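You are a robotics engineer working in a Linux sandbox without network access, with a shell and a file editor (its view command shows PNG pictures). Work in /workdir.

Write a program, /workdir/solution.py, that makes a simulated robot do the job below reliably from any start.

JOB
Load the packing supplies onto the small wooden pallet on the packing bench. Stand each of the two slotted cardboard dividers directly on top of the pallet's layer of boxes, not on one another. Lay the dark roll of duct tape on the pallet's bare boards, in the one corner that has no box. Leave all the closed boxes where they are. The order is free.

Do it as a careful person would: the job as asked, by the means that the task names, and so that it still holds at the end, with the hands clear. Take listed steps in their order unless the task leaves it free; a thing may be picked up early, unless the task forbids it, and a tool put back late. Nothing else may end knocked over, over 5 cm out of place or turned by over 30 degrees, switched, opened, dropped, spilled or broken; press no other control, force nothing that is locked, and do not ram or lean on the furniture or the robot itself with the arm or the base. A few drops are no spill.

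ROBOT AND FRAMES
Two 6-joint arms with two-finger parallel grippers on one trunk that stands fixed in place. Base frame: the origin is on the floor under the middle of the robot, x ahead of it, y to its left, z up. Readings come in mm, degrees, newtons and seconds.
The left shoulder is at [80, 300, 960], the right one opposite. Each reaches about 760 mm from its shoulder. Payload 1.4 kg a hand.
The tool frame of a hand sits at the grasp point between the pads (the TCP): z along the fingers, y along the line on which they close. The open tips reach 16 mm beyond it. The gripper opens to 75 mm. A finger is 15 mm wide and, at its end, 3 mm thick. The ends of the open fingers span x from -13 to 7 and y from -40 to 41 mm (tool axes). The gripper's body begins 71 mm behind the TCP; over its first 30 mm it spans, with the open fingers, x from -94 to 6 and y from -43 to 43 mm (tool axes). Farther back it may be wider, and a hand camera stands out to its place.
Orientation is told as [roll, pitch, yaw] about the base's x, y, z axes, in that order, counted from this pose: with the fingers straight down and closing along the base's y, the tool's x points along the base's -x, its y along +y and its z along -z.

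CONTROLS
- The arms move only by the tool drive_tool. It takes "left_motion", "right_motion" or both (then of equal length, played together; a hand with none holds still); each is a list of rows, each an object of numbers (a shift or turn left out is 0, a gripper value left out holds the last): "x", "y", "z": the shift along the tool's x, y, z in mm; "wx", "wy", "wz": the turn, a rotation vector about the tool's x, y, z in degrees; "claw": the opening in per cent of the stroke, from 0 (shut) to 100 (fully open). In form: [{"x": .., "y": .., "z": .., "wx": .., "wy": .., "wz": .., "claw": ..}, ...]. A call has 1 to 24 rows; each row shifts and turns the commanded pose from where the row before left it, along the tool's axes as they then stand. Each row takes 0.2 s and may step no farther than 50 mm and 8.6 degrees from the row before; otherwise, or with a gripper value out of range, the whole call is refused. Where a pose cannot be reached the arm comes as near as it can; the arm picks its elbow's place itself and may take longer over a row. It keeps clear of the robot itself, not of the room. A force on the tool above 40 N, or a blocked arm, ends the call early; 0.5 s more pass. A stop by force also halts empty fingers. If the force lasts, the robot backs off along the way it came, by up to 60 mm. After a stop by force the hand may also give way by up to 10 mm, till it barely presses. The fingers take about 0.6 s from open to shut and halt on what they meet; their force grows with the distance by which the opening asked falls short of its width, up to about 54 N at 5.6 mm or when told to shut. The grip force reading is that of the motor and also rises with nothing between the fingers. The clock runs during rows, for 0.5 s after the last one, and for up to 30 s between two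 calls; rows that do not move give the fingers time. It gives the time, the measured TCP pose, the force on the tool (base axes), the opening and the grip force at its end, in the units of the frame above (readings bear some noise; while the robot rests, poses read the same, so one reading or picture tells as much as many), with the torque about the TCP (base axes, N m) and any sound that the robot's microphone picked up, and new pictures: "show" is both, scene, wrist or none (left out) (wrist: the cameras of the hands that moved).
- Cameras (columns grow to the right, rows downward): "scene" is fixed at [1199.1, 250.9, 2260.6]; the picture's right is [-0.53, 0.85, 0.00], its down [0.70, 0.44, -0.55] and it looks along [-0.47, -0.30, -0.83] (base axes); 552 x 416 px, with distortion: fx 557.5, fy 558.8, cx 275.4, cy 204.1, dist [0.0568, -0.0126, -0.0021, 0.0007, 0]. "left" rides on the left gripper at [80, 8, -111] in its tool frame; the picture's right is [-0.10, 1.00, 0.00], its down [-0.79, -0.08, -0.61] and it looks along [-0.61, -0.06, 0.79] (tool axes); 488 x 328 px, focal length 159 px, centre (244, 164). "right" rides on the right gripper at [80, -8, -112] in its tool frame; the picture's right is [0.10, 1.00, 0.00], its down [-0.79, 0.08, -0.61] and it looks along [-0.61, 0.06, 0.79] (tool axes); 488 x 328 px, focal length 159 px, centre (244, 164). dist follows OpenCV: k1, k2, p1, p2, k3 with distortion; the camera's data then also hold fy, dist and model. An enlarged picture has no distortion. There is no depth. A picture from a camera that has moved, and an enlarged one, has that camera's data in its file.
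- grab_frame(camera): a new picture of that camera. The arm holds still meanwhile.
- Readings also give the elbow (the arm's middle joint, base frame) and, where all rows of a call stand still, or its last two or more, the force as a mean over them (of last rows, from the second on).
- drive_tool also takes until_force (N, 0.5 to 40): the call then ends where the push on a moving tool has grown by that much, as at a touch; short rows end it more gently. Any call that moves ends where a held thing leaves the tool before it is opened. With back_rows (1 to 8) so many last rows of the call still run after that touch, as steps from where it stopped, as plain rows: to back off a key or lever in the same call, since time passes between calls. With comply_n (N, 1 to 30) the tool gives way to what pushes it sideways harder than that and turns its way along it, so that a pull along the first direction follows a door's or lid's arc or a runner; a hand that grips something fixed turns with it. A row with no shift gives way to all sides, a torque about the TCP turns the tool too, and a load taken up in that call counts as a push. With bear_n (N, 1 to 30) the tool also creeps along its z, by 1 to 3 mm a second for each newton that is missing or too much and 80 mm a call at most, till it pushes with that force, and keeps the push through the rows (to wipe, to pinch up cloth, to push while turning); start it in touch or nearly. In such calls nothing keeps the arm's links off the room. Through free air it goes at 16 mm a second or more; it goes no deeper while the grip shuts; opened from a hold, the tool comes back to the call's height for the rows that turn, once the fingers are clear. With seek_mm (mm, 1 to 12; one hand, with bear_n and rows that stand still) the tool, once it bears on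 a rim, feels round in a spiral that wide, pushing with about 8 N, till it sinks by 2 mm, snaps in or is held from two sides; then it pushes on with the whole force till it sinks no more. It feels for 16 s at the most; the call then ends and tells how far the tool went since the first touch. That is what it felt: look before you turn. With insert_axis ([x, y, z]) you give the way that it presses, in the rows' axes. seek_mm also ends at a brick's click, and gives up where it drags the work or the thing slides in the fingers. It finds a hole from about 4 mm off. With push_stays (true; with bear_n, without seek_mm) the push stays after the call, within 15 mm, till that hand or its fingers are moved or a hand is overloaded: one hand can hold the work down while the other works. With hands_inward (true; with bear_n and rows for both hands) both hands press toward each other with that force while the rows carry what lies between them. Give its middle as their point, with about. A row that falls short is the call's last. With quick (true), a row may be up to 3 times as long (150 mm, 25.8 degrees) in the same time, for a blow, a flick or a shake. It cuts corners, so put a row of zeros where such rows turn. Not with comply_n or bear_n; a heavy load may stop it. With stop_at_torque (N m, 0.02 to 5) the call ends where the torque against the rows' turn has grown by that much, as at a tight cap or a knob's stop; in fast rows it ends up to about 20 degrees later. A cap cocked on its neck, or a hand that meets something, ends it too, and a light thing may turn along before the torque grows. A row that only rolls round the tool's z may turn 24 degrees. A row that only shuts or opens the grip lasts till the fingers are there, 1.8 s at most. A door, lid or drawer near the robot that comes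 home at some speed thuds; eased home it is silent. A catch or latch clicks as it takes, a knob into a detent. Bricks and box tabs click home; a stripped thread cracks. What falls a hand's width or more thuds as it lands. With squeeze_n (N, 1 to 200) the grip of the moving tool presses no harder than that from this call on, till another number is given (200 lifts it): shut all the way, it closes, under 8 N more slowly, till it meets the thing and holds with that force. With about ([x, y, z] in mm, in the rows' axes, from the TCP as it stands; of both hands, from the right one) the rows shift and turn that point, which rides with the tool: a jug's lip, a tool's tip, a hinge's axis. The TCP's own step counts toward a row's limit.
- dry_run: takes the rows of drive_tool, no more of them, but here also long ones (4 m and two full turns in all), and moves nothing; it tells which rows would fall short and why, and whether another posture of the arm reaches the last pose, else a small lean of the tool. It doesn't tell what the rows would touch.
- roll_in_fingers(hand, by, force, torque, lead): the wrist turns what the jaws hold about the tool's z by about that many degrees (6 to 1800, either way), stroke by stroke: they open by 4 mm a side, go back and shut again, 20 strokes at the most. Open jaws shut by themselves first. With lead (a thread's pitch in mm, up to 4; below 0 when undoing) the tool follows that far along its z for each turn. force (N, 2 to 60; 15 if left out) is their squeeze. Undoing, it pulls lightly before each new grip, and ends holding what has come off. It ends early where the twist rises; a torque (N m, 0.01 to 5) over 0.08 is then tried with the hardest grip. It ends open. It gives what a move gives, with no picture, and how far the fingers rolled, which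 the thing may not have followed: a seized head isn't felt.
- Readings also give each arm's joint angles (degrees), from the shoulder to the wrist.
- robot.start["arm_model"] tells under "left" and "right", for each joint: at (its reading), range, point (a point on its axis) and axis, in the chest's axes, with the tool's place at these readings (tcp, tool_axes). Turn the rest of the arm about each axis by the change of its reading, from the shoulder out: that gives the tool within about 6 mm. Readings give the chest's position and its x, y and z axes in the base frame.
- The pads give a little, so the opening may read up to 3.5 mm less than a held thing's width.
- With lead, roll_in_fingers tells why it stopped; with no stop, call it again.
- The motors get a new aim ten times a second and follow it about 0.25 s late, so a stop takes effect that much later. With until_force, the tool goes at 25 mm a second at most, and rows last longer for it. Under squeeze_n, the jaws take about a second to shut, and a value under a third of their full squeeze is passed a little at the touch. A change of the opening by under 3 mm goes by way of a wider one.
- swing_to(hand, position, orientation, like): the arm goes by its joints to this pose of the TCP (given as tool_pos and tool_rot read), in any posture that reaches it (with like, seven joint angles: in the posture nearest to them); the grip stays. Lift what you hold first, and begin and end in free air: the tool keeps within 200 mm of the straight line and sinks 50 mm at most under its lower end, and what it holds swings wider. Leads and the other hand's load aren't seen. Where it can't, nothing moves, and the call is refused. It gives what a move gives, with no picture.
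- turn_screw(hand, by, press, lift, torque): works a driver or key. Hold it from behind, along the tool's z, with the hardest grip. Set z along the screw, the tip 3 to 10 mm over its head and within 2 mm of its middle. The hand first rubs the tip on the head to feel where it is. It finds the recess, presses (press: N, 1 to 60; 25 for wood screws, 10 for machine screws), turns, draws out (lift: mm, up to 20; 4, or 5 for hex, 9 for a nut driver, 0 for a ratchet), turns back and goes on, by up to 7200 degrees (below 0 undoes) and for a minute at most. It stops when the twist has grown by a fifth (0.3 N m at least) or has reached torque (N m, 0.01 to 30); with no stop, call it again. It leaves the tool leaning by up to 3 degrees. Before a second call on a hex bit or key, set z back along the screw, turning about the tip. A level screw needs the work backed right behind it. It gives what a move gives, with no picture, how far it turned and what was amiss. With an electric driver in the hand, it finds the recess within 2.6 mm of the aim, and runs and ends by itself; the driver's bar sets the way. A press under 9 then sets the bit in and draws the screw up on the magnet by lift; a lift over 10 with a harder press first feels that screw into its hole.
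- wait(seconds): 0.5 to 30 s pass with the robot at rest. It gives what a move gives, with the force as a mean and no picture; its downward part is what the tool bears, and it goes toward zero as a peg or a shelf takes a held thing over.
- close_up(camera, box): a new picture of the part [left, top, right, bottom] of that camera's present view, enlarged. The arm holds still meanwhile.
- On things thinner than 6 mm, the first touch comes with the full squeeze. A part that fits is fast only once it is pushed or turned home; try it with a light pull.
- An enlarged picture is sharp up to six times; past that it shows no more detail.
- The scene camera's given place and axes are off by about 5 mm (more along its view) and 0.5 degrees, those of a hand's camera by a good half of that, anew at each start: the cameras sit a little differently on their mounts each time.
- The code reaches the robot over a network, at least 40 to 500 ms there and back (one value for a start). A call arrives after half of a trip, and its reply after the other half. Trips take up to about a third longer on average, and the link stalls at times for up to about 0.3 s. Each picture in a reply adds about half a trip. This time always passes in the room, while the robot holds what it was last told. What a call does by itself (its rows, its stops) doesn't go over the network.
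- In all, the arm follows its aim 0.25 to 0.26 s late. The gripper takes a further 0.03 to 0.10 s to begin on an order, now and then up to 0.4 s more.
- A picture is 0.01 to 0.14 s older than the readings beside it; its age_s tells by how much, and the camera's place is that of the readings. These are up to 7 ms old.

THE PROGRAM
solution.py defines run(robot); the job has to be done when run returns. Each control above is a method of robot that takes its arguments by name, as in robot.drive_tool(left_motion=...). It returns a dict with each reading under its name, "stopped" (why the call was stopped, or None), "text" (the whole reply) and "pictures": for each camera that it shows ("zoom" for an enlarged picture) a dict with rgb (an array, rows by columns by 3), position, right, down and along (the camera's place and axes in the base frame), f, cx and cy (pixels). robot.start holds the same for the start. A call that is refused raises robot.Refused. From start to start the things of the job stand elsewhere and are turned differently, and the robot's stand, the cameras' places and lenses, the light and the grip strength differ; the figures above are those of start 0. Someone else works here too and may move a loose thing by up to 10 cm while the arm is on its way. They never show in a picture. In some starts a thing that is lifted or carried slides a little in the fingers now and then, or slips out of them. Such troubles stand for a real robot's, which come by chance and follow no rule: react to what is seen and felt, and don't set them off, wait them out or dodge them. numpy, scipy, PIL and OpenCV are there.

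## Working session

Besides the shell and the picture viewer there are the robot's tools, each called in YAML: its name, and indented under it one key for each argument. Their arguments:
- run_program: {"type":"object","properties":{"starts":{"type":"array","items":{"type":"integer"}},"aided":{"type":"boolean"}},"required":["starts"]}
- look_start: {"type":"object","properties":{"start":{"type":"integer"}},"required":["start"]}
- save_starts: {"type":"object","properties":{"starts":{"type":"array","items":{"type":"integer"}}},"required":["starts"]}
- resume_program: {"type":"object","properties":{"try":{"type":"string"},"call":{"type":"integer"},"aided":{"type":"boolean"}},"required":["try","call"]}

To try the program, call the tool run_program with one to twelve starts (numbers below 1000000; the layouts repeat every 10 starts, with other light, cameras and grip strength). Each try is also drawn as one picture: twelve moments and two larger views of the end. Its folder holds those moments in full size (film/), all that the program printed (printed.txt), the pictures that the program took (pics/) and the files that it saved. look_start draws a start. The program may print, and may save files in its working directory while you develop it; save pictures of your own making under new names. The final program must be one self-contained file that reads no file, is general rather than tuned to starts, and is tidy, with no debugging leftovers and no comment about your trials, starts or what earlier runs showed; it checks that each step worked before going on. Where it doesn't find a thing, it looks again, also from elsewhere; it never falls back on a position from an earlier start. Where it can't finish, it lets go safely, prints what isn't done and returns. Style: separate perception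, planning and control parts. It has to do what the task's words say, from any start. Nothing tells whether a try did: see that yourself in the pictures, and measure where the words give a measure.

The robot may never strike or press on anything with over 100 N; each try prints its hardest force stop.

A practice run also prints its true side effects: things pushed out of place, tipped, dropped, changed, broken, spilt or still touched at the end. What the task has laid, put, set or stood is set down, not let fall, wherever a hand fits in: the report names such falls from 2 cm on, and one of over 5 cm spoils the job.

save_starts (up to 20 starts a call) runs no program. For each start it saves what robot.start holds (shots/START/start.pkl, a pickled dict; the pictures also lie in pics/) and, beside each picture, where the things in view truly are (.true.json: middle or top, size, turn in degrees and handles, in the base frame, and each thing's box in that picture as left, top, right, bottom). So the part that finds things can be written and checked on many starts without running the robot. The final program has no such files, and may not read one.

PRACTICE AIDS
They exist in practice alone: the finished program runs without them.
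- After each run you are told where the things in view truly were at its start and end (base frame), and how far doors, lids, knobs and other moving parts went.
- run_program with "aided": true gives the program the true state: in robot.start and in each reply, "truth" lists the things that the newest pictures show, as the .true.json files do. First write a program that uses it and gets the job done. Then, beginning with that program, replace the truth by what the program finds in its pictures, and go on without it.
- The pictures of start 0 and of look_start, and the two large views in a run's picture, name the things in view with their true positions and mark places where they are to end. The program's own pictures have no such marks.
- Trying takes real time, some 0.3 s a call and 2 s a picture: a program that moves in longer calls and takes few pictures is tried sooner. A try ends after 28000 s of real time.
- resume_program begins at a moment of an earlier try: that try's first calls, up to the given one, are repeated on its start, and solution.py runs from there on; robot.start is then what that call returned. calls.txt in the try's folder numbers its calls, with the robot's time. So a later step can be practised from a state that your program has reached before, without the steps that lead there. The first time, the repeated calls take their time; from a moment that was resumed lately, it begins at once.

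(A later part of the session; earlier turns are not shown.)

```bash
cd /workdir && cat src/00*.py src/10_geometry.py src/20_vision.py
```

```text
"""Load a small pallet: two dividers onto its layer of boxes, a roll of tape into its free corner.

The file has four parts: perception (where things and hands are), planning (grips, places and
paths), control (moving one hand) and the job itself. Lengths are in mm, angles in degrees.
"""
from dataclasses import dataclass

import cv2
import numpy as np
from scipy.spatial.transform import Rotation

# Sizes of the things
BOX = np.array([128.0, 190.0, 110.0])
BOX_PITCH = np.array([134.0, 198.0])
PALLET = np.array([400.0, 600.0, 100.0])
DIVIDER = np.array([164.0, 246.0, 150.0])
CROSS_PANEL_Y, PANEL_THICKNESS = 41.0, 2.0
TAPE_RADIUS, CORE_RADIUS, HOLE_RADIUS, TAPE_HEIGHT = 57.5, 41.0, 38.0, 48.0

X, Y, Z = np.eye(3)
FINGERS_DOWN = np.diag([-1.0, 1.0, -1.0])


# ======================================================================================
# Geometry
# ======================================================================================

def unit(v):
    return v / np.maximum(np.linalg.norm(v, axis=-1, keepdims=True), 1e-9)


def turn(vector):
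    """Matrix of a rotation vector, or of each of many."""
    return Rotation.from_rotvec(vector, degrees=True).as_matrix()


def turn_vector(matrix):
    return Rotation.from_matrix(matrix).as_rotvec(degrees=True)


def wrap(angle, period=360.0):
    return (angle + period / 2) % period - period / 2


def bearing(v):
    return np.degrees(np.arctan2(v[..., 1], v[..., 0]))


@dataclass
class Pose:
    """A frame: its origin p and its axes as the columns of R."""
    p: np.ndarray
    R: np.ndarray

    @staticmethod
    def upright(p, yaw=0.0):
        return Pose(np.array(p, float), turn(yaw * Z))

    def __call__(self, points):
        return np.asarray(points, float) @ self.R.T + self.p

    def __matmul__(self, other):
        return Pose(self(other.p), self.R @ other.R)

    def local(self, points):
        return (np.asarray(points, float) - self.p) @ self.R

    def inverse(self):
        return Pose(-self.p @ self.R, self.R.T)

    def shifted(self, shift):
        return Pose(self.p + shift, self.R)

    def turned(self, vector, about):
        spin = turn(vector)
        return Pose(about + spin @ (self.p - about), spin @ self.R)

    def angle_to(self, other):
        return np.linalg.norm(turn_vector(self.R.T @ other.R))

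    def twist_to(self, other, pivot):
        """The turn about a pivot and the shift that take this frame to another."""
        return np.concatenate([turn_vector(other.R @ self.R.T), other(self.local(pivot)) - pivot])

    @property
    def yaw(self):
        return bearing(self.R[:, 0])

    @property
    def tilt(self):
        return np.degrees(np.arccos(np.clip(self.R[2, 2], -1, 1)))


ORIGIN = Pose.upright([0, 0, 0])


@dataclass
class Block:
    """A cuboid about the origin of its pose."""
    pose: Pose
    half: np.ndarray

    def distance(self, points):
        beyond = np.abs(self.pose.local(points)) - self.half
        return np.linalg.norm(np.maximum(beyond, 0), axis=-1) + np.minimum(beyond.max(-1), 0)

    def hides(self, points, eye, skip=3.0):
        """Which points it hides from the eye; the first `skip` mm from a point don't count."""
        start = self.pose.local(points)
        way = self.pose.local(eye) - start
        length = np.linalg.norm(way, axis=-1)
        way = np.where(np.abs(way) < 1e-6, 1e-6, way) / length[:, None]
        a, b = (-self.half - start) / way, (self.half - start) / way
        enter, leave = np.minimum(a, b).max(-1), np.maximum(a, b).min(-1)
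        return np.maximum(enter, skip) < np.minimum(leave, length)


def block(frame, low, high):
    """The cuboid between two corners that are given in a frame."""
    low, high = np.array(low, float), np.array(high, float)
    return Block(Pose(frame((low + high) / 2), frame.R), np.abs(high - low) / 2)


@dataclass
class Balls:
    """A body made of spheres."""
    centres: np.ndarray
    radii: np.ndarray

    def distance(self, points):
        return (np.linalg.norm(points[..., None, :] - self.centres, axis=-1) - self.radii).min(-1)

    def hides(self, points, eye):
        way = unit(eye - points)
        offset = self.centres - points[:, None]
        along = np.clip(np.einsum("pbk,pk->pb", offset, way), 0, np.linalg.norm(eye - points, axis=1)[:, None])
        return (np.linalg.norm(offset - along[..., None] * way[:, None], axis=-1) < self.radii).any(1)


# ======================================================================================
# Perception: fitting outlines to pictures
# ======================================================================================

STEP, LIGHT, DARK = range(3)  # an edge shows as a step in colour, a light line or a dark line
WAYS = 12                     # directions of edges that are told apart


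class View:
    """A picture and the camera that took it."""

    def __init__(self, picture, correction=ORIGIN):
        axes = np.column_stack([picture["right"], picture["down"], picture["along"]])
        self.pose = correction @ Pose(np.array(picture["position"], float), Rotation.from_matrix(axes).as_matrix())
        self.focal = np.array([picture["f"], picture.get("fy", picture["f"])], float)
        self.centre = np.array([picture["cx"], picture["cy"]], float)
        self.dist = np.array(picture.get("dist", np.zeros(5)), float)
        self.size = np.array(picture["rgb"].shape[1::-1])
        self.rgb = picture["rgb"]
        logs = np.log(cv2.GaussianBlur(self.rgb.astype(np.float32), (0, 0), 0.6) + 15)
        red, green, blue = logs.transpose(2, 0, 1)
        self.image = np.dstack([(red + green + blue) / 3, 1.2 * (red - green), 0.9 * (green - blue)])

    def depth(self, points):
        return self.pose.local(points)[..., 2]

    def project(self, points):
        local = self.pose.local(points)
        x, y = np.moveaxis(local[..., :2] / np.maximum(local[..., 2:], 1.0), -1, 0)
        k1, k2, p1, p2, k3 = self.dist
        r = np.minimum(x * x + y * y, 1.0)
        gain = 1 + r * (k1 + r * (k2 + r * k3))
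        bent = [x * gain + 2 * p1 * x * y + p2 * (r + 2 * x * x), y * gain + p1 * (r + 2 * y * y) + 2 * p2 * x * y]
        return np.stack(bent, -1) * self.focal + self.centre - 0.5

    def shows(self, points, border=2):
        pixels = self.project(points)
        return (self.depth(points) > 15) & ((pixels > border) & (pixels < self.size - 1 - border)).all(-1)

    def sample(self, pixels):
        """The picture's brightness and two colour values at these pixels."""
        flat = pixels.reshape(pixels.shape[0], -1, 2).astype(np.float32)
        values = cv2.remap(self.image, flat, None, cv2.INTER_LINEAR, borderMode=cv2.BORDER_REPLICATE)
        return values.reshape(*pixels.shape[:-1], 3)

    def window(self, points, margin):
        """The box [left, top, right, bottom] round these points, for a close-up."""
        pixels = self.project(points)
        low, high = np.clip(pixels.min(0) - margin, 0, self.size), np.clip(pixels.max(0) + margin, 0, self.size)
        span = self.size * np.clip(((high - low) / self.size).max(), 1 / 5.5, 1.0)
        corner = np.clip((low + high - span) / 2, 0, self.size - span)
        return [int(v) for v in (*corner, *(corner + span))]


def pieces(start, end, kind, weight=1.0, length=20.0):
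    """An edge cut into short pieces: rows of start, end, kind and weight (how surely it shows)."""
    start, end = np.array(start, float), np.array(end, float)
    stops = np.linspace(start, end, max(1, round(np.linalg.norm(end - start) / length)) + 1)
    return np.column_stack([stops[:-1], stops[1:], np.tile([kind, weight], (len(stops) - 1, 1))])


def circle(radius, height, kind, count=28):
    angles = np.linspace(0, 2 * np.pi, count + 1)
    radius *= 1 + (np.pi / count) ** 2 / 3
    stops = np.column_stack([radius * np.cos(angles), radius * np.sin(angles), np.full(count + 1, height)])
    return np.column_stack([stops[:-1], stops[1:], np.tile([kind, 1.0], (count, 1))])


def middles(edges):
    return (edges[:, :3] + edges[:, 3:6]) / 2


def unhidden(edges, solids, eye, frame=ORIGIN):
    points, hidden = frame(middles(edges)), np.zeros(len(edges), bool)
    for solid in solids:
        hidden |= solid.hides(points, eye)
    return edges[~hidden]


class DividerShape:
    """A long panel along y through two cross panels; the origin is in the middle of its foot."""
    name = "divider"
    line_width = PANEL_THICKNESS + 1
    height = DIVIDER[2]
    symmetry = 180

    def __init__(self):
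        self.panels = [(Pose.upright([0, 0, 0], 90), DIVIDER[1] / 2, 0.0)]  # frame, half length, rounding on top
        self.panels += [(Pose.upright([0, side * CROSS_PANEL_Y, 0]), DIVIDER[0] / 2, 14.0) for side in (-1, 1)]
        self.top = np.vstack([self._rim(panel, 0, self.height, LIGHT) for panel in self.panels])
        self.foot = np.vstack([frame(np.linspace(-half, half, 9)[:, None] * X) for frame, half, _ in self.panels])
        self.points = np.vstack([self.foot + share * self.height * Z for share in (0, 0.5, 1)])

    @staticmethod
    def _rim(panel, face, height, kind, weight=1.0):
        frame, half, rounded = panel
        inner, outer = (8.0, half - 0.7 * rounded) if rounded else (0.0, half)
        return np.vstack([pieces(frame([side * inner, face, height]), frame([side * outer, face, height]), kind, weight)
                          for side in (-1, 1)])

    def solids(self, pose):
        return [block(pose @ frame, [-half, -1, 0], [half, 1, self.height]) for frame, half, _ in self.panels]

    def seen_from(self, eye):
        edges = []
        for panel in self.panels:
            frame, half, rounded = panel
            along, across, up = frame.local(eye)
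            near = np.copysign(PANEL_THICKNESS / 2, across)
            for height, lead, weight in ((self.height, up - self.height, 1.0), (0.0, -up, 0.4)):
                cut_shows = lead > 0.2 * np.linalg.norm(eye)
                edges.append(self._rim(panel, 0 if cut_shows else near, height, LIGHT if cut_shows else STEP, weight))
            for end in (-half, half):
                face, weight = (near, 1.0) if along / end < 1 else (-near, 0.7)
                edges.append(pieces(frame([end, face, 4]), frame([end, face, self.height - 4 - rounded]), STEP, weight))
            if rounded:
                crease = [np.copysign(PANEL_THICKNESS / 2, along), near]
                edges.append(pieces(frame([*crease, 8]), frame([*crease, self.height - 8]), STEP, 0.3))
        return unhidden(np.vstack(edges), [Block(s.pose, s.half - 0.9) for s in self.solids(ORIGIN)], eye)


class TapeShape:
    """A dark ring with a light core; the origin is in the middle of its lower face."""
    name = "tape"
    line_width = CORE_RADIUS - HOLE_RADIUS
    height = TAPE_HEIGHT
    symmetry = 0

    def __init__(self):
        core = (CORE_RADIUS + HOLE_RADIUS) / 2
        self.top, self.bottom = (np.vstack([circle(TAPE_RADIUS, z, STEP), circle(core, z, LIGHT)])
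                                 for z in (self.height, 0))
        self.points = np.vstack([circle(TAPE_RADIUS, z, STEP, 16)[:, :3] for z in (0, self.height)])

    def solids(self, pose):
        return [block(pose @ Pose.upright([0, 0, 0], yaw), [-TAPE_RADIUS, -24, 0], [TAPE_RADIUS, 24, self.height])
                for yaw in (0, 45, 90, 135)]

    def seen_from(self, eye):
        seen = []
        for face, lead in ((self.top, eye[2] - self.height), (self.bottom, -eye[2])):
            facing = (face[:, 6] == STEP) & (unit(middles(face)[:, :2]) @ eye[:2] > TAPE_RADIUS)
            seen.append(face if lead > 0.12 * np.linalg.norm(eye) else face[facing])
        reach = np.linalg.norm(eye[:2])
        if reach > 1.5 * TAPE_RADIUS:
            for side in (-1, 1):
                foot = turn((bearing(eye) + side * np.degrees(np.arccos(TAPE_RADIUS / reach))) * Z) @ X * TAPE_RADIUS
                seen.append(pieces(foot + 2 * Z, foot + (self.height - 2) * Z, STEP, length=9.0))
        return np.vstack(seen)


class LayerShape:
    """Three by three boxes, less one corner; the origin is in the middle of their top."""
    line_width = 6.0
    height = 0.0
    symmetry = 180

    def __init__(self, free=None):
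        self.free = free
        cells = [(i, j) for i in (-1, 0, 1) for j in (-1, 0, 1) if (i, j) != free]
        edges = []
        for cell in cells:
            for axis, side in ((0, -1), (0, 1), (1, -1), (1, 1)):
                out, along = np.eye(3)[axis] * side, np.eye(3)[1 - axis] * (BOX[1 - axis] / 2 - 4)
                middle = np.array([*(cell * BOX_PITCH), 0])
                if tuple(cell + out[:2]) not in cells:
                    middle += out * (BOX[axis] / 2 - 0.5)
                    edges.append(pieces(middle - along, middle + along, STEP, length=30.0))
                elif side > 0:
                    middle += out * BOX_PITCH[axis] / 2
                    edges.append(pieces(middle - along, middle + along, DARK, length=30.0))
        self.top = np.vstack(edges)
        self.points = middles(self.top)

    def seen_from(self, eye):
        return self.top


def edge_responses(sample, flank):
    """How plainly a step, a light line and a dark line show; sample(d) gives the colours d across the edge."""
    middle, before, after = sample(0)[..., 0], sample(-flank)[..., 0], sample(flank)[..., 0]
    step = np.sqrt(np.square(sample(1.0) - sample(-1.0)).sum(-1))
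    lines = middle - np.maximum(before, after), np.minimum(before, after) - middle
    return [step, *(1.5 * np.maximum(line, 0) for line in lines)]


def edge_maps(image, flank):
    """For each kind and direction of edge, how surely each pixel of an image shows one (0 to 1)."""
    def slid(source, way):
        return cv2.warpAffine(source, np.column_stack([np.eye(2), way]), source.shape[1::-1],
                              borderMode=cv2.BORDER_REPLICATE)

    maps = np.zeros((3, WAYS, *image.shape[:2]), np.float32)
    for way in range(WAYS):
        along, across = turn(way * 180 / WAYS * Z)[:2, :2].T
        smooth = (slid(image, -2.5 * along) + image + slid(image, 2.5 * along)) / 3
        maps[:, way] = edge_responses(lambda d: slid(smooth, d * across), flank)
    return maps ** 2 / (maps ** 2 + 0.12 ** 2)


def widened(strength, blur):
    """How near each pixel is to an edge, beyond what its surroundings give by chance."""
    width = 2 * int(blur) + 1
    near = cv2.GaussianBlur(cv2.dilate(strength, np.ones((width, width))), (0, 0), blur / 2)
    return near - 0.7 * cv2.blur(near, (4 * width + 13,) * 2)


def way_of(directions):
    return np.rint(bearing(directions) * WAYS / 180).astype(int) % WAYS


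def freedom(shift, lift, yaw, tilt):
    """Twists (turn, shift) whose sizes say how far a guess may be off in each way."""
    sizes = np.array([tilt, tilt, yaw, shift, shift, lift], float)
    return np.diag(sizes)[sizes > 0]


class Outline:
    """The pieces of a shape's edges that one picture would show if the shape had a certain pose."""

    def __init__(self, shape, pose, view, solids, border=2):
        edges = unhidden(shape.seen_from(pose.local(view.pose.p)), solids, view.pose.p, pose)
        start, end = view.project(pose(edges[:, :3])), view.project(pose(edges[:, 3:6]))
        keep = view.shows(pose(middles(edges)), border) & (np.linalg.norm(end - start, axis=1) > 1.5)
        self.view, self.start, self.end = view, start[keep], end[keep]
        self.points, self.kind, self.weight = pose(middles(edges[keep])), edges[keep, 6].astype(int), edges[keep, 7]
        self.normal = unit(self.end - self.start) @ [[0, 1], [-1, 0]]
        self.flank = 1.3 + 0.6 * shape.line_width * view.focal[0] / view.depth(self.points)

    def moved(self, twists, pivot):
        """The pieces' pixels after each of many twists about a pivot."""
        turned = (self.points - pivot) @ np.swapaxes(turn(twists[:, :3]), 1, 2)
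        return self.view.project(turned + pivot + twists[:, None, 3:])

    def slope(self, twists, pivot):
        """By how many pixels each twist moves each piece across itself."""
        return 100 * np.einsum("tpk,pk->pt", self.moved(twists / 100, pivot) - self.view.project(self.points), self.normal)

    def overlap(self, maps, twists, pivot, blur):
        """For each twist, the weight of the pieces that it lays near fitting edges."""
        columns, rows = np.moveaxis(np.rint(self.moved(twists, pivot)).astype(int) + 1, -1, 0)
        columns, rows = np.clip(columns, 0, self.view.size[0] + 1), np.clip(rows, 0, self.view.size[1] + 1)
        ways, total = way_of(self.end - self.start), 0.0
        for kind, way in set(zip(self.kind, ways)):
            group = (self.kind == kind) & (ways == way)
            total += np.pad(widened(maps[kind, way], blur), 1)[rows[:, group], columns[:, group]] @ self.weight[group]
        return total

    def crossings(self, reach=12):
        """The strength and the exact offset of the edges that lie beside each piece, pixel by pixel."""
        offsets = np.arange(-reach - 1, reach + 2)
        line = self.start[:, None] + np.linspace(0.05, 0.95, 7)[:, None] * (self.end - self.start)[:, None]

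        def sample(shift):
            across = (offsets + np.reshape(shift, (-1, 1)))[..., None] * self.normal[:, None]
            return self.view.sample(line[:, None] + across[:, :, None]).mean(2)

        response = np.choose(self.kind[:, None], edge_responses(sample, self.flank))
        left, here, right = response[:, :-2], response[:, 1:-1], response[:, 2:]
        strength = np.where((here >= left) & (here > right), here ** 2 / (here ** 2 + 0.07 ** 2), 0)
        vertex = 0.5 * (right - left) / np.maximum(2 * here - left - right, 1e-6)
        return strength, offsets[1:-1] + np.clip(vertex, -0.5, 0.5)


@dataclass
class Fit:
    pose: Pose
    support: float  # share of the visible outline that the pictures bear out, beyond chance
    extent: float   # weight of the outline's pieces that are in view

    def good(self, least=0.55):
        return self.support > least and self.extent > 12


class Fitter:
    """Finds the pose near a guess at which a shape's outline lies on the edges in some pictures.

    A pose is told as a move: so many of each twist about the pivot, from the guess.
    """

    def __init__(self, shape, guess, views, twists, solids=(), pivot=None):
        self.shape, self.guess, self.views, self.solids = shape, guess, views, solids
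        self.twists = np.linalg.qr(twists, mode="r")
        self.pivot = guess(shape.height * Z) if pivot is None else pivot

    def best(self):
        fits = [(self._polish(move), move) for move in self._search()]
        nothing = Fit(self.guess, 0.0, 0.0), 0.0
        return max(fits, key=lambda pair: pair[0].support - 0.004 * np.square(pair[1]).sum(), default=nothing)[0]

    def _pose(self, move):
        twist = move @ self.twists
        return self.guess.turned(twist[:3], self.pivot).shifted(twist[3:])

    def _outlines(self, pose, border=2):
        outlines = [Outline(self.shape, pose, view, self.solids, border) for view in self.views]
        return [outline for outline in outlines if len(outline.points) >= 6]

    def _search(self, count=4):
        """A few distinct moves that lay the outline near edges, by a narrowing random search."""
        outlines, rng, size = self._outlines(self.guess, -30), np.random.default_rng(0), len(self.twists)
        if not outlines:
            return []
        maps = [edge_maps(outline.view.image, np.median(outline.flank)) for outline in outlines]
        slope = np.vstack([outline.slope(self.twists, self.pivot) for outline in outlines])
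        metric, weight = slope.T @ slope / len(slope), sum(outline.weight.sum() for outline in outlines)
        moves = 1.3 * rng.standard_normal((8000, size))
        for blur in np.geomspace(np.clip(np.sqrt(metric.trace()) / 5, 1.5, 8), 1.0, 6):
            score = sum(o.overlap(m, moves @ self.twists, self.pivot, blur) for o, m in zip(outlines, maps)) / weight
            ranked, best = moves[np.argsort(0.004 * (moves ** 2).sum(1) - score)], []
            while len(ranked) and len(best) < 20:
                best.append(ranked[0])
                apart = ranked - ranked[0]
                ranked = ranked[((apart @ metric) * apart).sum(1) > max(blur, 2.5) ** 2]
            spread = np.linalg.cholesky(np.linalg.inv(metric * size / (1.5 * blur) ** 2 + 3 * np.eye(size)))
            moves = np.vstack([best, np.repeat(best, 100, 0) + rng.standard_normal((100 * len(best), size)) @ spread.T])
        return best[:count]

    def _polish(self, move):
        """The fit that least squares on the nearest edges reach from a move."""
        for blurs in ((3.0, 2.5, 2.0), (2.0, 1.5, 1.2), (1.2, 1.0, 1.0), ()):
            outlines = self._outlines(self._pose(move))
            if not outlines:
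                return Fit(self.guess, 0.0, 0.0)
            strength, offset = (np.vstack(part) for part in zip(*(outline.crossings() for outline in outlines)))
            slope = np.vstack([o.slope(self.twists, self.pivot + move @ self.twists[:, 3:]) for o in outlines])
            weight, step = np.concatenate([outline.weight for outline in outlines]), np.zeros(len(move))
            for blur in blurs:
                pull = strength * np.exp(-0.5 * ((offset - (slope @ step)[:, None]) / blur) ** 2)
                target = np.take_along_axis(offset, pull.argmax(1)[:, None], 1)[:, 0]
                weighted = slope.T * weight * pull.max(1)
                step = np.linalg.solve(weighted @ slope + 0.5 * np.eye(len(move)), weighted @ target - 0.5 * move)
            move = move + step
        borne, *beside = (np.average((strength * np.exp(-0.5 * ((offset - shift) / 1.3) ** 2)).max(1), weights=weight)
                          for shift in (0, -11, -8, -5, 5, 8, 11))
        return Fit(self._pose(move), (borne - np.mean(beside)) / (1 - np.mean(beside)), weight.sum())


def candidates(shape, view, foot, area, count, cell=4.0, yaw_step=4.0):
    """Likely upright poses of a shape with its origin at height `foot`, found by the edges of its top.

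    Gives pairs of score and pose. `area` is [[x, y], [x, y]], two corners of where its middle may be.
    """
    pad = int(np.linalg.norm(middles(shape.top)[:, :2], axis=1).max() / cell) + 2
    xs, ys = (np.arange(low - pad * cell, high + pad * cell, cell / 2) for low, high in zip(*area))
    grid = np.stack([*np.meshgrid(xs, ys), np.full((len(ys), len(xs)), foot + shape.height)], -1)
    maps = edge_maps(view.sample(view.project(grid)), 1.5 + shape.line_width / cell) * view.shows(grid)
    kinds = shape.top[:, 6].astype(int)
    near = {kind: [widened(each, 1.0)[::2, ::2].copy() for each in maps[kind]] for kind in set(kinds)}
    rows, columns = len(ys[::2]) - 2 * pad, len(xs[::2]) - 2 * pad
    best, best_yaw = np.full((rows, columns), -1.0), np.zeros((rows, columns))
    for yaw in np.arange(-shape.symmetry / 2, shape.symmetry / 2, yaw_step) if shape.symmetry else [0.0]:
        turned = Pose.upright([0, 0, 0], yaw)
        spots = np.rint(turned(middles(shape.top))[:, :2] / cell).astype(int) + pad
        score = sum(near[kind][way][j:j + rows, i:i + columns] for (i, j), kind, way
                    in zip(spots, kinds, way_of(turned(shape.top[:, 3:6] - shape.top[:, :3])))) / len(spots)
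        best_yaw[score > best] = yaw
        best = np.maximum(best, score)
    found = []
    for _ in range(count):
        j, i = np.unravel_index(best.argmax(), best.shape)
        found.append((best[j, i], Pose.upright([xs[2 * (i + pad)], ys[2 * (j + pad)], foot], best_yaw[j, i])))
        best[max(j - 6, 0):j + 7, max(i - 6, 0):i + 7] = -1
    return found

cat: 'src/00*.py': No such file or directory
```

```bash
cd /workdir && cat src/30_world.py src/40_arm.py
```

```text
# ======================================================================================
# Perception: what stands where
# ======================================================================================

DIVIDER_SHAPE, TAPE_SHAPE = DividerShape(), TapeShape()
WORK_AREA = [[280, -750], [1050, 750]]


@dataclass(eq=False)
class Thing:
    shape: object
    pose: Pose = None   # where it was last known to be
    seen: bool = False  # whether the last look bore that out

    @property
    def name(self):
        return self.shape.name

    def solids(self):
        return self.shape.solids(self.pose) if self.pose else []


def solids_of(things, without=None):
    return [solid for thing in things if thing is not without for solid in thing.solids()]


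class Pallet:
    """The pallet with its layer of boxes, and the bench that it stands on."""

    def __init__(self, shape, pose):
        self.shape, self.pose = shape, pose

    @property
    def top(self):
        return self.pose.p[2]

    @property
    def boards(self):
        return self.top - BOX[2]

    @property
    def bench(self):
        return self.boards - PALLET[2]

    @property
    def corner(self):
        """The middle of the free corner, on the boards."""
        return self.pose([*(self.shape.free * BOX_PITCH), -BOX[2]])

    def boxes(self):
        """The layer as two overlapping blocks that leave out the free corner."""
        free, outer = np.array(self.shape.free), BOX_PITCH + BOX[:2] / 2
        ends = (np.where(np.arange(2) == axis, BOX[:2] / 2, outer) * free for axis in (0, 1))
        return [block(self.pose, [*(-outer * free), -BOX[2]], [*end, 0]) for end in ends]

    def solids(self):
        x, y, _ = PALLET / 2
        under = self.bench - self.top
        bench = block(self.pose, [-x - 50, -1500, under - 60], [1200, 1500, under])
        return self.boxes() + [block(self.pose, [-x, -y, under], [x, y, -BOX[2]]), bench]

    def margin_on_layer(self, pose):
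        """How far inside the layer's outline a divider's foot is."""
        points = pose(DIVIDER_SHAPE.foot)
        return -np.min([Block(box.pose, box.half + 1e3 * Z).distance(points) for box in self.boxes()], 0).max()

    def holds(self, thing):
        """Whether a thing was seen to rest where the job wants it."""
        if not thing.seen or thing.pose.tilt > 6:
            return False
        if thing.shape is DIVIDER_SHAPE:
            return abs(thing.pose.p[2] - self.top) < 15 and self.margin_on_layer(thing.pose) > 0
        off = np.abs((thing.pose.p - self.corner) @ self.pose.R)
        return bool((off < [22, 45, 15]).all())


class Camera:
    """The scene camera, or the camera of a hand."""

    def __init__(self, link, hand=None):
        self.link, self.hand, self.name = link, hand, hand.side if hand else "scene"
        self.correction = ORIGIN  # takes the camera from its stated place to its true one
        self.whole = None

    def look(self):
        if self.hand:
            self.link.call("wait", seconds=0.5)
        picture = self.link.call("grab_frame", camera=self.name)["pictures"][self.name]
        if self.hand:
            self.correction = self.hand.pose @ self.hand.read.inverse()
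        self.whole = View(picture, self.correction)
        return self.whole

    def close_up(self, points, margin):
        """A new, enlarged picture of some points, with `margin` mm round them."""
        window = self.whole.window(points, margin * self.whole.focal[0] / max(self.whole.depth(points).mean(), 50))
        return View(self.link.call("close_up", camera=self.name, box=window)["pictures"]["zoom"], self.correction)


class Eyes:
    """Finds the pallet and the things, and tells the arms where they truly are."""

    def __init__(self, link, hands):
        self.hands, self.scene = hands, Camera(link)
        self.on = {hand: Camera(link, hand) for hand in hands}

    def _arms(self, camera):
        return [hand.fingers() if hand is camera.hand else hand.body() for hand in self.hands]

    def find_pallet(self):
        """The pallet, or None. Levels the scene camera by the layer of boxes."""
        view, arms = self.scene.look(), self._arms(self.scene)
        found = [candidates(LayerShape(), view, top, WORK_AREA, 1, cell=6.0, yaw_step=3.0)[0]
                 for top in range(870, 1300, 40)]
        guess = max(found, key=lambda pair: pair[0])[1]
        shapes = [LayerShape((i, j)) for i in (-1, 1) for j in (-1, 1)]
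        fits = [Fitter(shape, guess, [view], freedom(15, 25, 2, 0), arms).best() for shape in shapes]
        shape, fit = max(zip(shapes, fits), key=lambda pair: pair[1].support)
        if not fit.good():
            return None
        views = [self.scene.close_up(fit.pose(shape.points[shape.points[:, 1] * side > -20]), 15) for side in (-1, 1)]
        fit = Fitter(shape, fit.pose, views, freedom(4, 8, 0.5, 0.4), arms).best()
        level = Pose.upright(fit.pose.p, fit.pose.yaw)
        self.scene.correction = level @ fit.pose.inverse() @ self.scene.correction
        return Pallet(shape, level) if fit.good() else None

    def tie(self, hand, pallet, doubt):
        """Makes a hand's camera and the scene camera, which may be `doubt` mm off, agree on the pallet."""
        layer = Thing(pallet.shape, pallet.pose)
        if not self.follow(hand, layer, [], freedom(doubt, doubt, 0.3, 0.2)):
            return False
        shift = layer.pose.p - pallet.pose.p
        self.scene.correction, pallet.pose = self.scene.correction.shifted(shift), pallet.pose.shifted(shift)
        return True

    def _measure(self, camera, shape, guess, twists, solids, pivot=None, margin=25):
        """Fits a shape in a close-up."""
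        if camera.whole.shows(guess(shape.points)).mean() < 0.4:
            return Fit(guess, 0.0, 0.0)
        view = camera.close_up(guess(shape.points), margin)
        fit = Fitter(shape, guess, [view], twists, [*solids, *self._arms(camera)], pivot).best()
        debug_fit("measure", shape, guess, fit, view)
        return fit

    def _search(self, camera, shape, feet, solids, others):
        """The pose of an upright thing of this shape, at any of these heights and none of the others, or None."""
        view, yaw = camera.whole, 2.0 if shape.symmetry else 0.0
        taken = np.reshape([view.project(other.pose(shape.height * Z)) for other in others], (-1, 2))
        found = [pair for foot in feet for pair in candidates(shape, view, foot, WORK_AREA, 3)
                 if (np.linalg.norm(taken - view.project(pair[1](shape.height * Z)), axis=1) > 25).all()]
        fits = [Fitter(shape, pose, [view], freedom(5, 3, yaw, 0), [*solids, *self._arms(camera)]).best()
                for _, pose in sorted(found, key=lambda pair: -pair[0])[:6]]
        debug("rough", shape.name, fits)
        fits = [self._measure(camera, shape, fit.pose, freedom(4, 6, yaw, 1.5), solids)
                for fit in sorted(fits, key=lambda fit: -fit.support)[:3] if fit.good(0.35)]
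        return max((fit for fit in fits if fit.good(0.58)), key=lambda fit: fit.support, default=Fit(None, 0, 0)).pose

    def survey(self, pallet, things, hand=None):
        """Looks for each thing that isn't marked as seen: first where it was, then everywhere."""
        camera = self.on[hand] if hand else self.scene
        camera.look()
        for thing in things:
            if thing.pose and not thing.seen:
                solids = pallet.boxes() + solids_of(things, thing)
                fit = self._measure(camera, thing.shape, thing.pose, freedom(7, 5, 3, 2), solids)
                if fit.good(0.58):
                    thing.pose, thing.seen = fit.pose, True
        for thing in things:
            if thing.seen:
                continue
            seen = [other for other in things if other.seen]
            alike = [other for other in seen if other.shape is thing.shape]
            if any(abs(other.pose.p[2] - pallet.bench - DIVIDER[2]) < 20 for other in alike):
                pose = alike[0].pose.shifted(-DIVIDER[2] * Z)  # only a divider can bear another at that height
            else:
                feet = [pallet.bench, pallet.bench + BOX[2], pallet.top]
                feet += [pallet.bench + DIVIDER[2]] * (thing.shape is DIVIDER_SHAPE)
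                pose = self._search(camera, thing.shape, feet, pallet.boxes() + solids_of(seen), alike)
            if pose:
                thing.pose, thing.seen = pose, True

    def _sight(self, hand, shape, guess, twists, solids):
        camera = self.on[hand]
        fit = Fitter(shape, guess, [camera.look()], twists, [*solids, *self._arms(camera)], hand.pose.p).best()
        debug_fit("sight", shape, guess, fit, camera.whole, hand)
        return fit

    def follow(self, hand, thing, solids, doubt=freedom(5, 5, 1.5, 0.4)):
        """Looks at a resting thing from a hand and corrects the poses of both. False if it isn't there."""
        fit = self._sight(hand, thing.shape, thing.pose, np.vstack([hand.doubt(), doubt]), solids)
        from_hand = hand.pose.inverse() @ fit.pose
        if not (fit.good(0.5) and hand.learn(fit.pose.twist_to(thing.pose, hand.pose.p), doubt)):
            return False
        thing.pose = hand.pose @ from_hand
        return True

    def in_fingers(self, hand, shape, held):
        """How a thing lies in the fingers now: its pose in the tool frame, or None."""
        fit = self._sight(hand, shape, hand.pose @ held, freedom(7, 7, 6, 6), [])
        return hand.pose.inverse() @ fit.pose if fit.good(0.5) else None

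    def locate_load(self, hand, shape, held, solids):
        """Finds a held thing with the scene camera and corrects the hand's pose. Gives the new `held`, or None."""
        guess, doubt = hand.pose @ held, freedom(3, 3, 1, 1)
        self.scene.look()
        fit = self._measure(self.scene, shape, guess, np.vstack([hand.doubt() / 1.5, doubt]), solids, hand.pose.p, 40)
        if not fit.good(0.5):
            return None
        hand.learn(guess.twist_to(fit.pose, hand.pose.p), doubt)
        return hand.pose.inverse() @ fit.pose


# ======================================================================================
# Planning: the arm and its paths
# ======================================================================================

def six(joints):
    """The six joints that an arm has, of the seven that readings list."""
    return np.delete(np.array(joints, float), 2, axis=0)


def tool_axes(heading, pitch):
    """Tool axes with the fingers swung `pitch` up from straight down toward `heading`, closing level."""
    return turn(heading * Z) @ turn(-pitch * Y) @ FINGERS_DOWN


class Arm:
    """Closed-form kinematics: a yaw joint, three pitch joints, a sideways joint and a roll joint."""

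    def __init__(self, start, side):
        model = start["arm_model"][side]
        points, axes = six(model["point"]) + start["chest position"], six(model["axis"])
        tcp = np.array(model["tcp"]) + start["chest position"]
        tool = Rotation.from_matrix(np.array(model["tool_axes"]).T).as_matrix()
        wrist = points[4] + axes[4] * ((points[5] - points[4]) @ axes[4])
        self.base = np.array([*points[0, :2], points[1, 2]])
        self.lengths = np.linalg.norm(np.diff([self.base, *points[1:4], wrist], axis=0), axis=1)
        self.offset = (tcp - wrist) @ tool
        self.low, self.high = six(model["range"]).T
        angles = self._angles(tcp, tool)[0]
        left = turn(angles[0] * Z) @ Y
        sideways = np.cross(wrist - points[3], left)
        self.sign = np.sign(np.einsum("jk,jk->j", axes, [Z, left, left, left, sideways, tool[:, 2]]))
        self.zero = six(model["at"]) - self.sign * angles
        self.camera = Pose(tcp, tool).local(start["pictures"][side]["position"])

    def _angles(self, p, R):
        lead, upper, fore, link = self.lengths
        wrist = p - R @ self.offset - self.base
        heading = np.arctan2(wrist[..., 1], wrist[..., 0])
        ahead = np.stack([np.cos(heading), np.sin(heading), 0 * heading], -1)
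        z = R[..., 2]
        pitch = np.arctan2((z * ahead).sum(-1), z[..., 2])
        pitch = np.where(pitch < -np.pi / 2, pitch + 2 * np.pi, pitch)
        sideways = np.arcsin(np.clip((z * np.cross(Z, ahead)).sum(-1), -1, 1))
        x = np.cos(pitch)[..., None] * ahead - np.sin(pitch)[..., None] * Z
        roll = np.arctan2((R[..., 0] * np.cross(z, x)).sum(-1), (R[..., 0] * x).sum(-1))
        out = np.linalg.norm(wrist[..., :2], axis=-1) - lead - link * np.sin(pitch)
        up = wrist[..., 2] - link * np.cos(pitch)
        span = np.hypot(out, up)
        bend = np.arccos(np.clip((span ** 2 - upper ** 2 - fore ** 2) / (2 * upper * fore), -1, 1))
        shoulder = np.arctan2(out, up) - np.arctan2(fore * np.sin(bend), upper + fore * np.cos(bend))
        angles = np.stack([heading, shoulder, bend, pitch - shoulder - bend, sideways, roll], -1)
        return np.degrees(angles), upper + fore - span

    def solve(self, p, R):
        """Joint angles for poses, and the slack that is left of reach (mm) and of joint range (degrees)."""
        angles, spare = self._angles(p, R)
        joints = self.zero + self.sign * angles
        return joints, np.minimum(spare, np.minimum(joints - self.low, self.high - joints).min(-1))

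    def joints(self, pose):
        return self.solve(pose.p, pose.R)[0]

    def slack(self, pose):
        return float(self.solve(pose.p, pose.R)[1])

    def chain(self, joints):
        """Shoulder, elbow, wrist pitch joint and wrist, the tool's place and its axes."""
        angles = np.radians((joints - self.zero) * self.sign)[..., None]
        heading, sideways, roll = angles[..., 0, :], angles[..., 4, :], angles[..., 5, :]
        ahead = np.cos(heading) * X + np.sin(heading) * Y
        pitches = np.cumsum(angles[..., 1:4, :], axis=-2)
        ways = np.sin(pitches) * ahead[..., None, :] + np.cos(pitches) * Z
        links = np.concatenate([ahead[..., None, :], ways], -2) * self.lengths[:, None]
        points = self.base + np.cumsum(links, axis=-2)
        z = np.cos(sideways) * ways[..., 2, :] + np.sin(sideways) * np.cross(Z, ahead)
        x = np.cos(pitches[..., 2, :]) * ahead - np.sin(pitches[..., 2, :]) * Z
        x = np.cos(roll) * x + np.sin(roll) * np.cross(z, x)
        R = np.stack([x, np.cross(z, x), z], -1)
        return points, points[..., 3, :] + R @ self.offset, R

    def pose(self, joints):
        return Pose(*self.chain(joints)[1:])

    def hand_balls(self, opening):
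        """Fingers, gripper body, wrist and camera as rows of place in the tool frame and radius."""
        finger = [[-3, 2, 10, 6], [-4, 4, -4, 9], [-8, 6, -20, 12], [-13, 8, -38, 16], [-18, 10, -58, 20]]
        balls = [[x, side * (opening / 2 + y), z, r] for x, y, z, r in finger for side in (-1, 1)]
        balls += [[x, y, -84, 20] for x in (-12, -45, -78) for y in (-32, 0, 32)]
        balls += [[-44, 0, -125, 34], [-44, 0, -166, 38], [-100, 0, -166, 38], [*self.camera, 16], [40, 0, -125, 12]]
        return np.array(balls, float)

    def body(self, joints, opening):
        """The arm with its hand as spheres, for one posture or for each of many."""
        points, p, R = self.chain(joints)
        shares = np.linspace(0, 1, 6)[1:, None]
        links = [points[..., k:k + 1, :] * (1 - shares) + points[..., k + 1:k + 2, :] * shares for k in (0, 1)]
        hand = self.hand_balls(opening)
        centres = np.concatenate([*links, p[..., None, :] + hand[:, :3] @ np.swapaxes(R, -1, -2)], -2)
        return Balls(centres, np.concatenate([np.full(10, 42.0), hand[:, 3]]))


def straight(start, end, step=15.0, turn_step=4.0):
    """Places and axes along the straight way between two poses, both ends included."""
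    spin = turn_vector(end.R @ start.R.T)
    count = int(max(np.linalg.norm(end.p - start.p) / step, np.linalg.norm(spin) / turn_step)) + 1
    shares = np.linspace(0, 1, count + 1)[:, None]
    return start.p + shares * (end.p - start.p), turn(shares * spin) @ start.R


def separation(a, b):
    return np.linalg.norm(a.p - b.p) + 2.5 * a.angle_to(b)


class Space:
    """Where one arm may move: among these solids, with this opening and perhaps a load (points in the tool frame)."""

    def __init__(self, arm, solids, opening, load=None):
        self.arm, self.solids, self.opening = arm, solids, opening
        self.load = np.zeros((0, 3)) if load is None else load

    def _gaps(self, joints, p, R):
        """For each pose, how far each part of the arm and the load is from the nearest solid."""
        body = self.arm.body(joints, self.opening)
        points = np.concatenate([body.centres, p[..., None, :] + self.load @ np.swapaxes(R, -1, -2)], -2)
        radii = np.concatenate([body.radii, np.zeros(len(self.load))])
        return np.min([solid.distance(points) for solid in self.solids], 0) - radii

    def gaps(self, pose):
        return self._gaps(self.arm.joints(pose), pose.p, pose.R)

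    def route(self, start, goal):
        """The poses to pass on a clear way to the goal, itself included, or None."""
        for margin in (35.0, 20.0, 10.0):
            found = self._route(start, goal, margin)
            if found:
                return found
        return None

    def _route(self, start, goal, margin):
        ends = [(pose, self.gaps(pose), self.arm.slack(pose)) for pose in (start, goal)]

        def clear(a, b):
            p, R = straight(a, b)
            joints, slack = self.arm.solve(p, R)
            least_gap, least_slack = margin, 4.0
            for pose, gaps, spare in ends:
                away = np.linalg.norm(p - pose.p, axis=1)
                least_gap = np.minimum(least_gap, gaps - 2 + 0.12 * np.maximum(away - 25, 0)[:, None])
                least_slack = np.minimum(least_slack, spare - 0.5 + 0.02 * away)
            if (slack < least_slack).any() or np.abs(np.diff(joints, axis=0)).max() > 14:
                return False
            return bool((self._gaps(joints, p, R) >= least_gap).all())

        if clear(start, goal):
            return [goal]
        stops = sorted(self._stops(start, goal), key=lambda stop: separation(start, stop) + separation(stop, goal))
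        firsts, lasts = [], []
        for stop in stops:
            from_start, to_goal = clear(start, stop), clear(stop, goal)
            if from_start and to_goal:
                return [stop, goal]
            firsts += [stop] * from_start
            lasts += [stop] * to_goal
        pairs = sorted(((a, b) for a in firsts[:25] for b in lasts[:25]),
                       key=lambda pair: separation(start, pair[0]) + separation(*pair) + separation(pair[1], goal))
        return next(([a, b, goal] for a, b in pairs[:200] if clear(a, b)), None)

    def _stops(self, start, goal, count=300):
        """Random poses in reach round the way; a load stays as level as it is at the ends."""
        rng = np.random.default_rng(0)
        shares = rng.uniform(0, 1, (4 * count, 1))
        p = start.p + shares * (goal.p - start.p) + rng.normal([-40, 0, 40], [90, 70, 60], (4 * count, 3))
        R = turn(shares * turn_vector(goal.R @ start.R.T)) @ start.R
        R = turn(rng.normal(0, 12, (4 * count, 1)) * Z) @ R
        if not len(self.load):
            R = R @ turn(rng.normal(0, 12, (4 * count, 1)) * Y)
        return [Pose(p[k], R[k]) for k in np.flatnonzero(self.arm.solve(p, R)[1] > 4)[:count]]
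```

```bash
cd /workdir && cat src/50_plan.py src/60_control.py
```

```text
# ======================================================================================
# Planning: grips and places
# ======================================================================================

LIFT = 28.0    # straight up after gripping
HOVER = {"divider": 32.0, "tape": 65.0}   # over a place before setting down


@dataclass
class Grip:
    """A way to hold a thing; the poses are the tool's, in the thing's frame."""
    pose: Pose
    approach: list   # the poses before it; the hand looks from each
    opening: float   # mm while it approaches
    widths: tuple    # least and greatest opening while it holds
    cost: float


def divider_grips():
    """Pinches of a panel's free end, near its top, from the side."""
    ends = [(np.array([side * DIVIDER[0] / 2, cross]), 90 + 90 * side, 0.0)
            for side in (-1, 1) for cross in (-CROSS_PANEL_Y, CROSS_PANEL_Y)]
    ends += [(np.array([0, side * DIVIDER[1] / 2]), -90 * side, 8.0) for side in (-1, 1)]
    for end, heading, cost in ends:
        ahead = turn(heading * Z) @ X
        for depth, height, extra in ((42, 118, 0), (30, 118, 2), (30, 108, 4)):
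            for pitch in range(50, 96, 5):
                pose = Pose(np.array([*end, height]) + depth * ahead, tool_axes(heading, pitch))
                approach = [pose.shifted(-(depth + 85) * ahead + 30 * Z), pose.shifted(-(depth + 32) * ahead)]
                yield Grip(pose, approach, 60.0, (0.2, 5.0), cost + extra + 0.1 * abs(pitch - 75))


def tape_grips(heading):
    """Pinches of the roll's wall at its left or right, one finger dipped into the hole, as steep as reach allows."""
    for pitch in range(30, 84, 2):
        slope = np.radians(pitch)
        dip = min(TAPE_DIP, TAPE_CHORD * np.sin(slope) * np.cos(slope))
        behind, before = dip * np.tan(slope), min(dip / np.tan(slope), 15 * np.cos(slope))
        inner = np.sqrt(HOLE_RADIUS ** 2 - ((behind + before) / 2) ** 2)
        for side in (-1, 1):
            for swing in (0, -8, 8):
                frame = Pose.upright([0, 0, 0], heading + swing)
                lowest = [(behind - before) / 2 + TAPE_FWD, side * (inner + TAPE_RADIUS) / 2, TAPE_HEIGHT - dip]
                pose = frame @ Pose(np.array(lowest), tool_axes(0, pitch)) @ Pose(-FINGER_CORNER, np.eye(3))
                ahead = frame.R[:, 0]
                approach = [pose.shifted(-75 * ahead + 95 * Z), pose.shifted(-20 * ahead + (dip + 22) * Z),
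                            pose.shifted((dip + 6) * Z)]
                yield Grip(pose, approach, 58.0, (12.0, 36.0), 1.5 * pitch + 0.05 * abs(swing) + TAPE_SIDE * side)


FINGER_CORNER = np.array([7.0, 0.0, 16.0])  # the corner of a fingertip that is lowest when the tool leans forward
TAPE_DIP, TAPE_CHORD, TAPE_FWD, TAPE_SIDE = 18.0, 42.0, 0.0, 0.5


@dataclass
class Move:
    hand: object
    grip: Grip
    place: Pose


class Planner:
    """Chooses the hand, the grip and the place for a thing."""

    def __init__(self, hands, pallet, things):
        self.hands, self.pallet, self.things = hands, pallet, things
        self.stands = []   # what the tape was found lying on
        self.side = 1.0    # the end of the pallet at which the supplies wait

    def note_supplies(self):
        """Notes on which side the supplies wait, and the box that the tape lies on."""
        waiting = [thing for thing in self.things if thing.seen and not self.pallet.holds(thing)]
        if waiting:
            self.side = np.sign(sum(self.pallet.pose.local(thing.pose.p)[1] for thing in waiting))
        for thing in waiting:
            raised = thing.pose.p[2] - self.pallet.bench
            if thing.shape is TAPE_SHAPE and abs(raised - BOX[2]) < 25:
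                x, y, _ = BOX / 2 + [15, 50, 0]
                self.stands = [block(Pose(thing.pose.p, self.pallet.pose.R), [-x, -y, -raised], [x, y, 0])]

    def solids(self, hand, without=None):
        """All that a hand has to keep clear of."""
        plate, mast = block(ORIGIN, [-120, -450, 800], [130, 450, 890]), block(ORIGIN, [-50, -30, 800], [10, 30, 2000])
        surveyed = 800 if all(thing.pose for thing in self.things) else 320
        unsurveyed = block(self.pallet.pose, [-230, self.side * surveyed, -210], [1200, self.side * 1500, 130])
        return [plate, mast, unsurveyed, *self.pallet.solids(), *self.stands, *solids_of(self.things, without),
                *(other.body() for other in self.hands if other is not hand)]

    def _grips(self, hand, thing, pose):
        """The grips that a hand can make on a thing in this pose, each with its cost, best first."""
        if thing.shape is TAPE_SHAPE:
            grips = tape_grips(bearing(pose.p - hand.arm.base) - pose.yaw)
            enough, least = 4.0, 2.0
        else:
            grips, enough, least = divider_grips(), 25.0, 3.0
        space, usable = Space(hand.arm, self.solids(hand, thing), 60.0), []
        for grip in grips:
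            tool = pose @ grip.pose
            poses = [tool, tool.shifted(LIFT * Z), *(pose @ stage for stage in grip.approach)]
            slack = min(hand.arm.slack(each) for each in poses)
            if slack > least:
                gap = min(space.gaps(each).min() for each in poses)
                if gap > 3:
                    usable.append((grip.cost - 0.4 * min(slack, enough) - 0.3 * min(gap, 20), grip))
        return [grip for _, grip in sorted(usable, key=lambda pair: pair[0])]

    def _layer_places(self, thing):
        """Places for a divider on the boxes, best first; the first divider goes to the far end."""
        placed = [other for other in self.things
                  if other is not thing and other.shape is DIVIDER_SHAPE and self.pallet.holds(other)]
        places = []
        for yaw in (0, 90, -15, 15, -30, 30, -45, 45):
            for x in range(-100, 101, 20):
                for y in range(-200, 201, 10):
                    pose = self.pallet.pose @ Pose.upright([x, y, 0], yaw)
                    margin = self.pallet.margin_on_layer(pose)
                    points = pose(middles(DIVIDER_SHAPE.top) - 20 * Z)
                    gap = min((solid.distance(points).min() for other in placed for solid in other.solids()), default=99)
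                    if margin > 8 and gap > 25:
                        room = 0.0 if placed else -0.15 * self.side * y
                        places.append((min(margin, 26) + 0.4 * min(gap, 70) + room - 0.2 * abs(yaw) - 0.03 * abs(x), pose))
        return [pose for _, pose in sorted(places, key=lambda pair: -pair[0])]

    def _bench_places(self, thing, taker):
        """Places on the bench, beside the pallet, from which another hand can take a thing on."""
        solids = self.solids(taker, thing)
        near = 105 if thing.shape is DIVIDER_SHAPE else 130
        for y in range(390, 640, 30):
            for x in range(-near, 1, 30):
                pose = self.pallet.pose @ Pose.upright([x, self.side * y, self.pallet.bench - self.pallet.top])
                points = pose(thing.shape.points * [1, 1, 0.5] + 40 * Z)
                if min(solid.distance(points).min() for solid in solids) > 25 and self._grips(taker, thing, pose):
                    yield pose

    def goals(self, thing):
        if thing.shape is DIVIDER_SHAPE:
            return self._layer_places(thing)
        return [Pose(self.pallet.corner, self.pallet.pose.R)]

    def place_for(self, hand, thing, held, places):
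        """The first of these places, turned as suits the hand, at which it can set down what it holds so."""
        space = Space(hand.arm, self.solids(hand, thing), 50.0)
        period = thing.shape.symmetry
        for place in places:
            options = []
            for yaw in np.arange(0, 360, period or 5):
                pose = place @ Pose.upright([0, 0, 0], yaw)
                tool = pose @ held.inverse()
                poses = [tool, tool.shifted(HOVER[thing.name] * Z)]
                slack = min(hand.arm.slack(each) for each in poses)
                if slack > 6:
                    gap = min(space.gaps(each).min() for each in poses)
                    if gap > 3:
                        askew = abs(wrap(bearing(tool.R[:, 2]) - bearing(tool.p - hand.arm.base)))
                        options.append((min(slack, 20) + min(gap, 25) - 0.2 * askew, pose))
            if options:
                return max(options, key=lambda pair: pair[0])[1]
        return None

    def plan(self, thing):
        """A move that brings a thing to its goal, else one that hands it toward a better grip, else None."""
        grips = [(hand, self._grips(hand, thing, thing.pose)) for hand in self.hands]
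        goals = self.goals(thing)
        for places in (goals[:8], goals[8:400:3], None):
            for hand, usable in grips:
                if places is None and usable:
                    taker = next(other for other in self.hands if other is not hand)
                    places = [pose for pose, _ in zip(self._bench_places(thing, taker), range(6))]
                for grip in usable[:30:3]:
                    place = self.place_for(hand, thing, grip.pose.inverse(), places)
                    if place is not None:
                        return Move(hand, grip, place)
        return None


# ======================================================================================
# Control
# ======================================================================================

STROKE = 75.0
JOINT_DOUBT = np.array([1.2, 1.0, 1.2, 3.0, 2.2, 2.5])  # how far the joints may truly be from their readings
MOST_LEAD = 7.0                                         # how far a joint's command may run ahead of its reading


class Setback(Exception):
    """A step didn't work as meant; the job looks again and goes on from what it sees."""


class Link:
    """Calls the robot's controls and keeps the newest readings."""

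    def __init__(self, robot):
        self.robot, self.readings = robot, dict(robot.start)

    def call(self, control, **arguments):
        try:
            reply = getattr(self.robot, control)(**arguments)
        except self.robot.Refused as refusal:
            raise Setback(f"{control} was refused: {refusal}") from None
        self.readings.update(reply)
        return reply


class Hand:
    """One arm with its gripper. Poses given to it and told by it are true ones, as far as the cameras have shown."""

    def __init__(self, link, side):
        self.link, self.side = link, side
        self.nominal = Arm(link.robot.start, side)  # the arm as the readings tell it
        self.arm = Arm(link.robot.start, side)      # the arm with its joints' offsets
        self.command = self.joints                  # the soft joints trail this

    def _reading(self, name):
        return self.link.readings[f"{self.side}_{name}"]

    @property
    def read(self):
        spin = Rotation.from_euler("xyz", self._reading("tool_rot"), degrees=True).as_matrix()
        return Pose(np.array(self._reading("tool_pos"), float), spin @ FINGERS_DOWN)

    @property
    def joints(self):
        return self.nominal.joints(self.read)

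    @property
    def pose(self):
        return self.arm.pose(self.joints)

    @property
    def opening(self):
        return self._reading("opening")

    def holds(self, widths):
        return widths[0] < self.opening < widths[1] and self._reading("finger_force") > 15

    def body(self):
        return self.arm.body(self.joints, self.opening)

    def fingers(self):
        """The parts of the hand that its own camera has in view."""
        balls = self.arm.hand_balls(self.opening)[:-2]
        return Balls(self.pose(balls[:, :3]), balls[:, 3])

    def doubt(self):
        """Twists about the tool's place that the joints' doubt amounts to."""
        joints, pose = self.joints, self.pose
        return np.array([10 * pose.twist_to(self.arm.pose(joints + nudge / 10), pose.p) for nudge in np.diag(JOINT_DOUBT)])

    def learn(self, twist, other_doubt):
        """Takes the joints' share of a seen error into their offsets. False if it is too large to be theirs."""
        shares = np.linalg.lstsq(np.vstack([self.doubt(), other_doubt]).T, twist, rcond=None)[0]
        debug("learn", self.side, twist, np.linalg.norm(shares), (self.nominal.zero - self.arm.zero + JOINT_DOUBT * shares[:6]) * self.arm.sign)
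        if np.linalg.norm(shares) > 4.5:
            return False
        self.arm.zero = self.arm.zero - JOINT_DOUBT * shares[:6]
        return True

    def _drive(self, rows):
        stopped = self.link.call("drive_tool", **{f"{self.side}_motion": rows})["stopped"]
        if stopped:
            self.command = self.joints
            raise Setback(f"the {self.side} hand was stopped: {stopped}")

    def _steer(self, command, step):
        """Takes the commanded pose along a straight line to that of these joint angles."""
        ends = (self.nominal.pose(joints) for joints in (self.command, command))
        poses = [Pose(p, R) for p, R in zip(*straight(*ends, step, turn_step=max(step / 4, 2.0)))]
        rows = [dict(zip(("x", "y", "z", "wx", "wy", "wz"), map(float, (*a.local(b.p), *turn_vector(a.R.T @ b.R)))))
                for a, b in zip(poses, poses[1:])]
        self.command = command
        for first in range(0, len(rows), 24):
            self._drive(rows[first:first + 24])

    def travel(self, route, step):
        """Passes through poses without fine correction."""
        for pose in route:
            self._steer(self.arm.joints(pose), step)
            if np.linalg.norm(self.pose.p - pose.p) > 30:
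                raise Setback(f"the {self.side} hand fell short of its way")

    def _nudge(self, pose, step):
        """One move toward a pose, with the command as far ahead of it as the joints trail."""
        wanted = self.arm.joints(pose)
        lead = np.clip(self.command - self.joints, -MOST_LEAD, MOST_LEAD)
        self._steer(np.clip(wanted + lead, self.arm.low + 1, self.arm.high - 1), step)

    def reach(self, pose, within, stride=25.0):
        """Goes straight to a pose in strides, correcting after each. Gives the miss."""
        if self.arm.slack(pose) < 0:
            raise Setback(f"the {self.side} hand can't reach that far")
        stops = [Pose(p, R) for p, R in zip(*straight(self.pose, pose, stride, turn_step=stride / 3))]
        for stop in stops[1:]:
            self._nudge(stop, stride / 2.5)
        for _ in range(5):
            if separation(self.pose, pose) < within:
                break
            self._nudge(pose, 5.0)
        return separation(self.pose, pose)

    def press_down(self, depth, step=3.0):
        """Lowers the tool by up to `depth`, till it no longer follows the command. True if it was held up."""
        start, lead, heights = self.pose, self.command - self.joints, [self.pose.p[2]]
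        for drop in np.arange(step, depth + step, step):
            self._steer(self.arm.joints(start.shifted(-drop * Z)) + lead, step)
            heights.append(self.pose.p[2])
            if len(heights) > 3 and heights[-4] - heights[-1] < step:
                return True
        return False

    def set_opening(self, opening):
        self._drive([{"claw": float(np.clip(100 * opening / STROKE, 0, 100))}])
```

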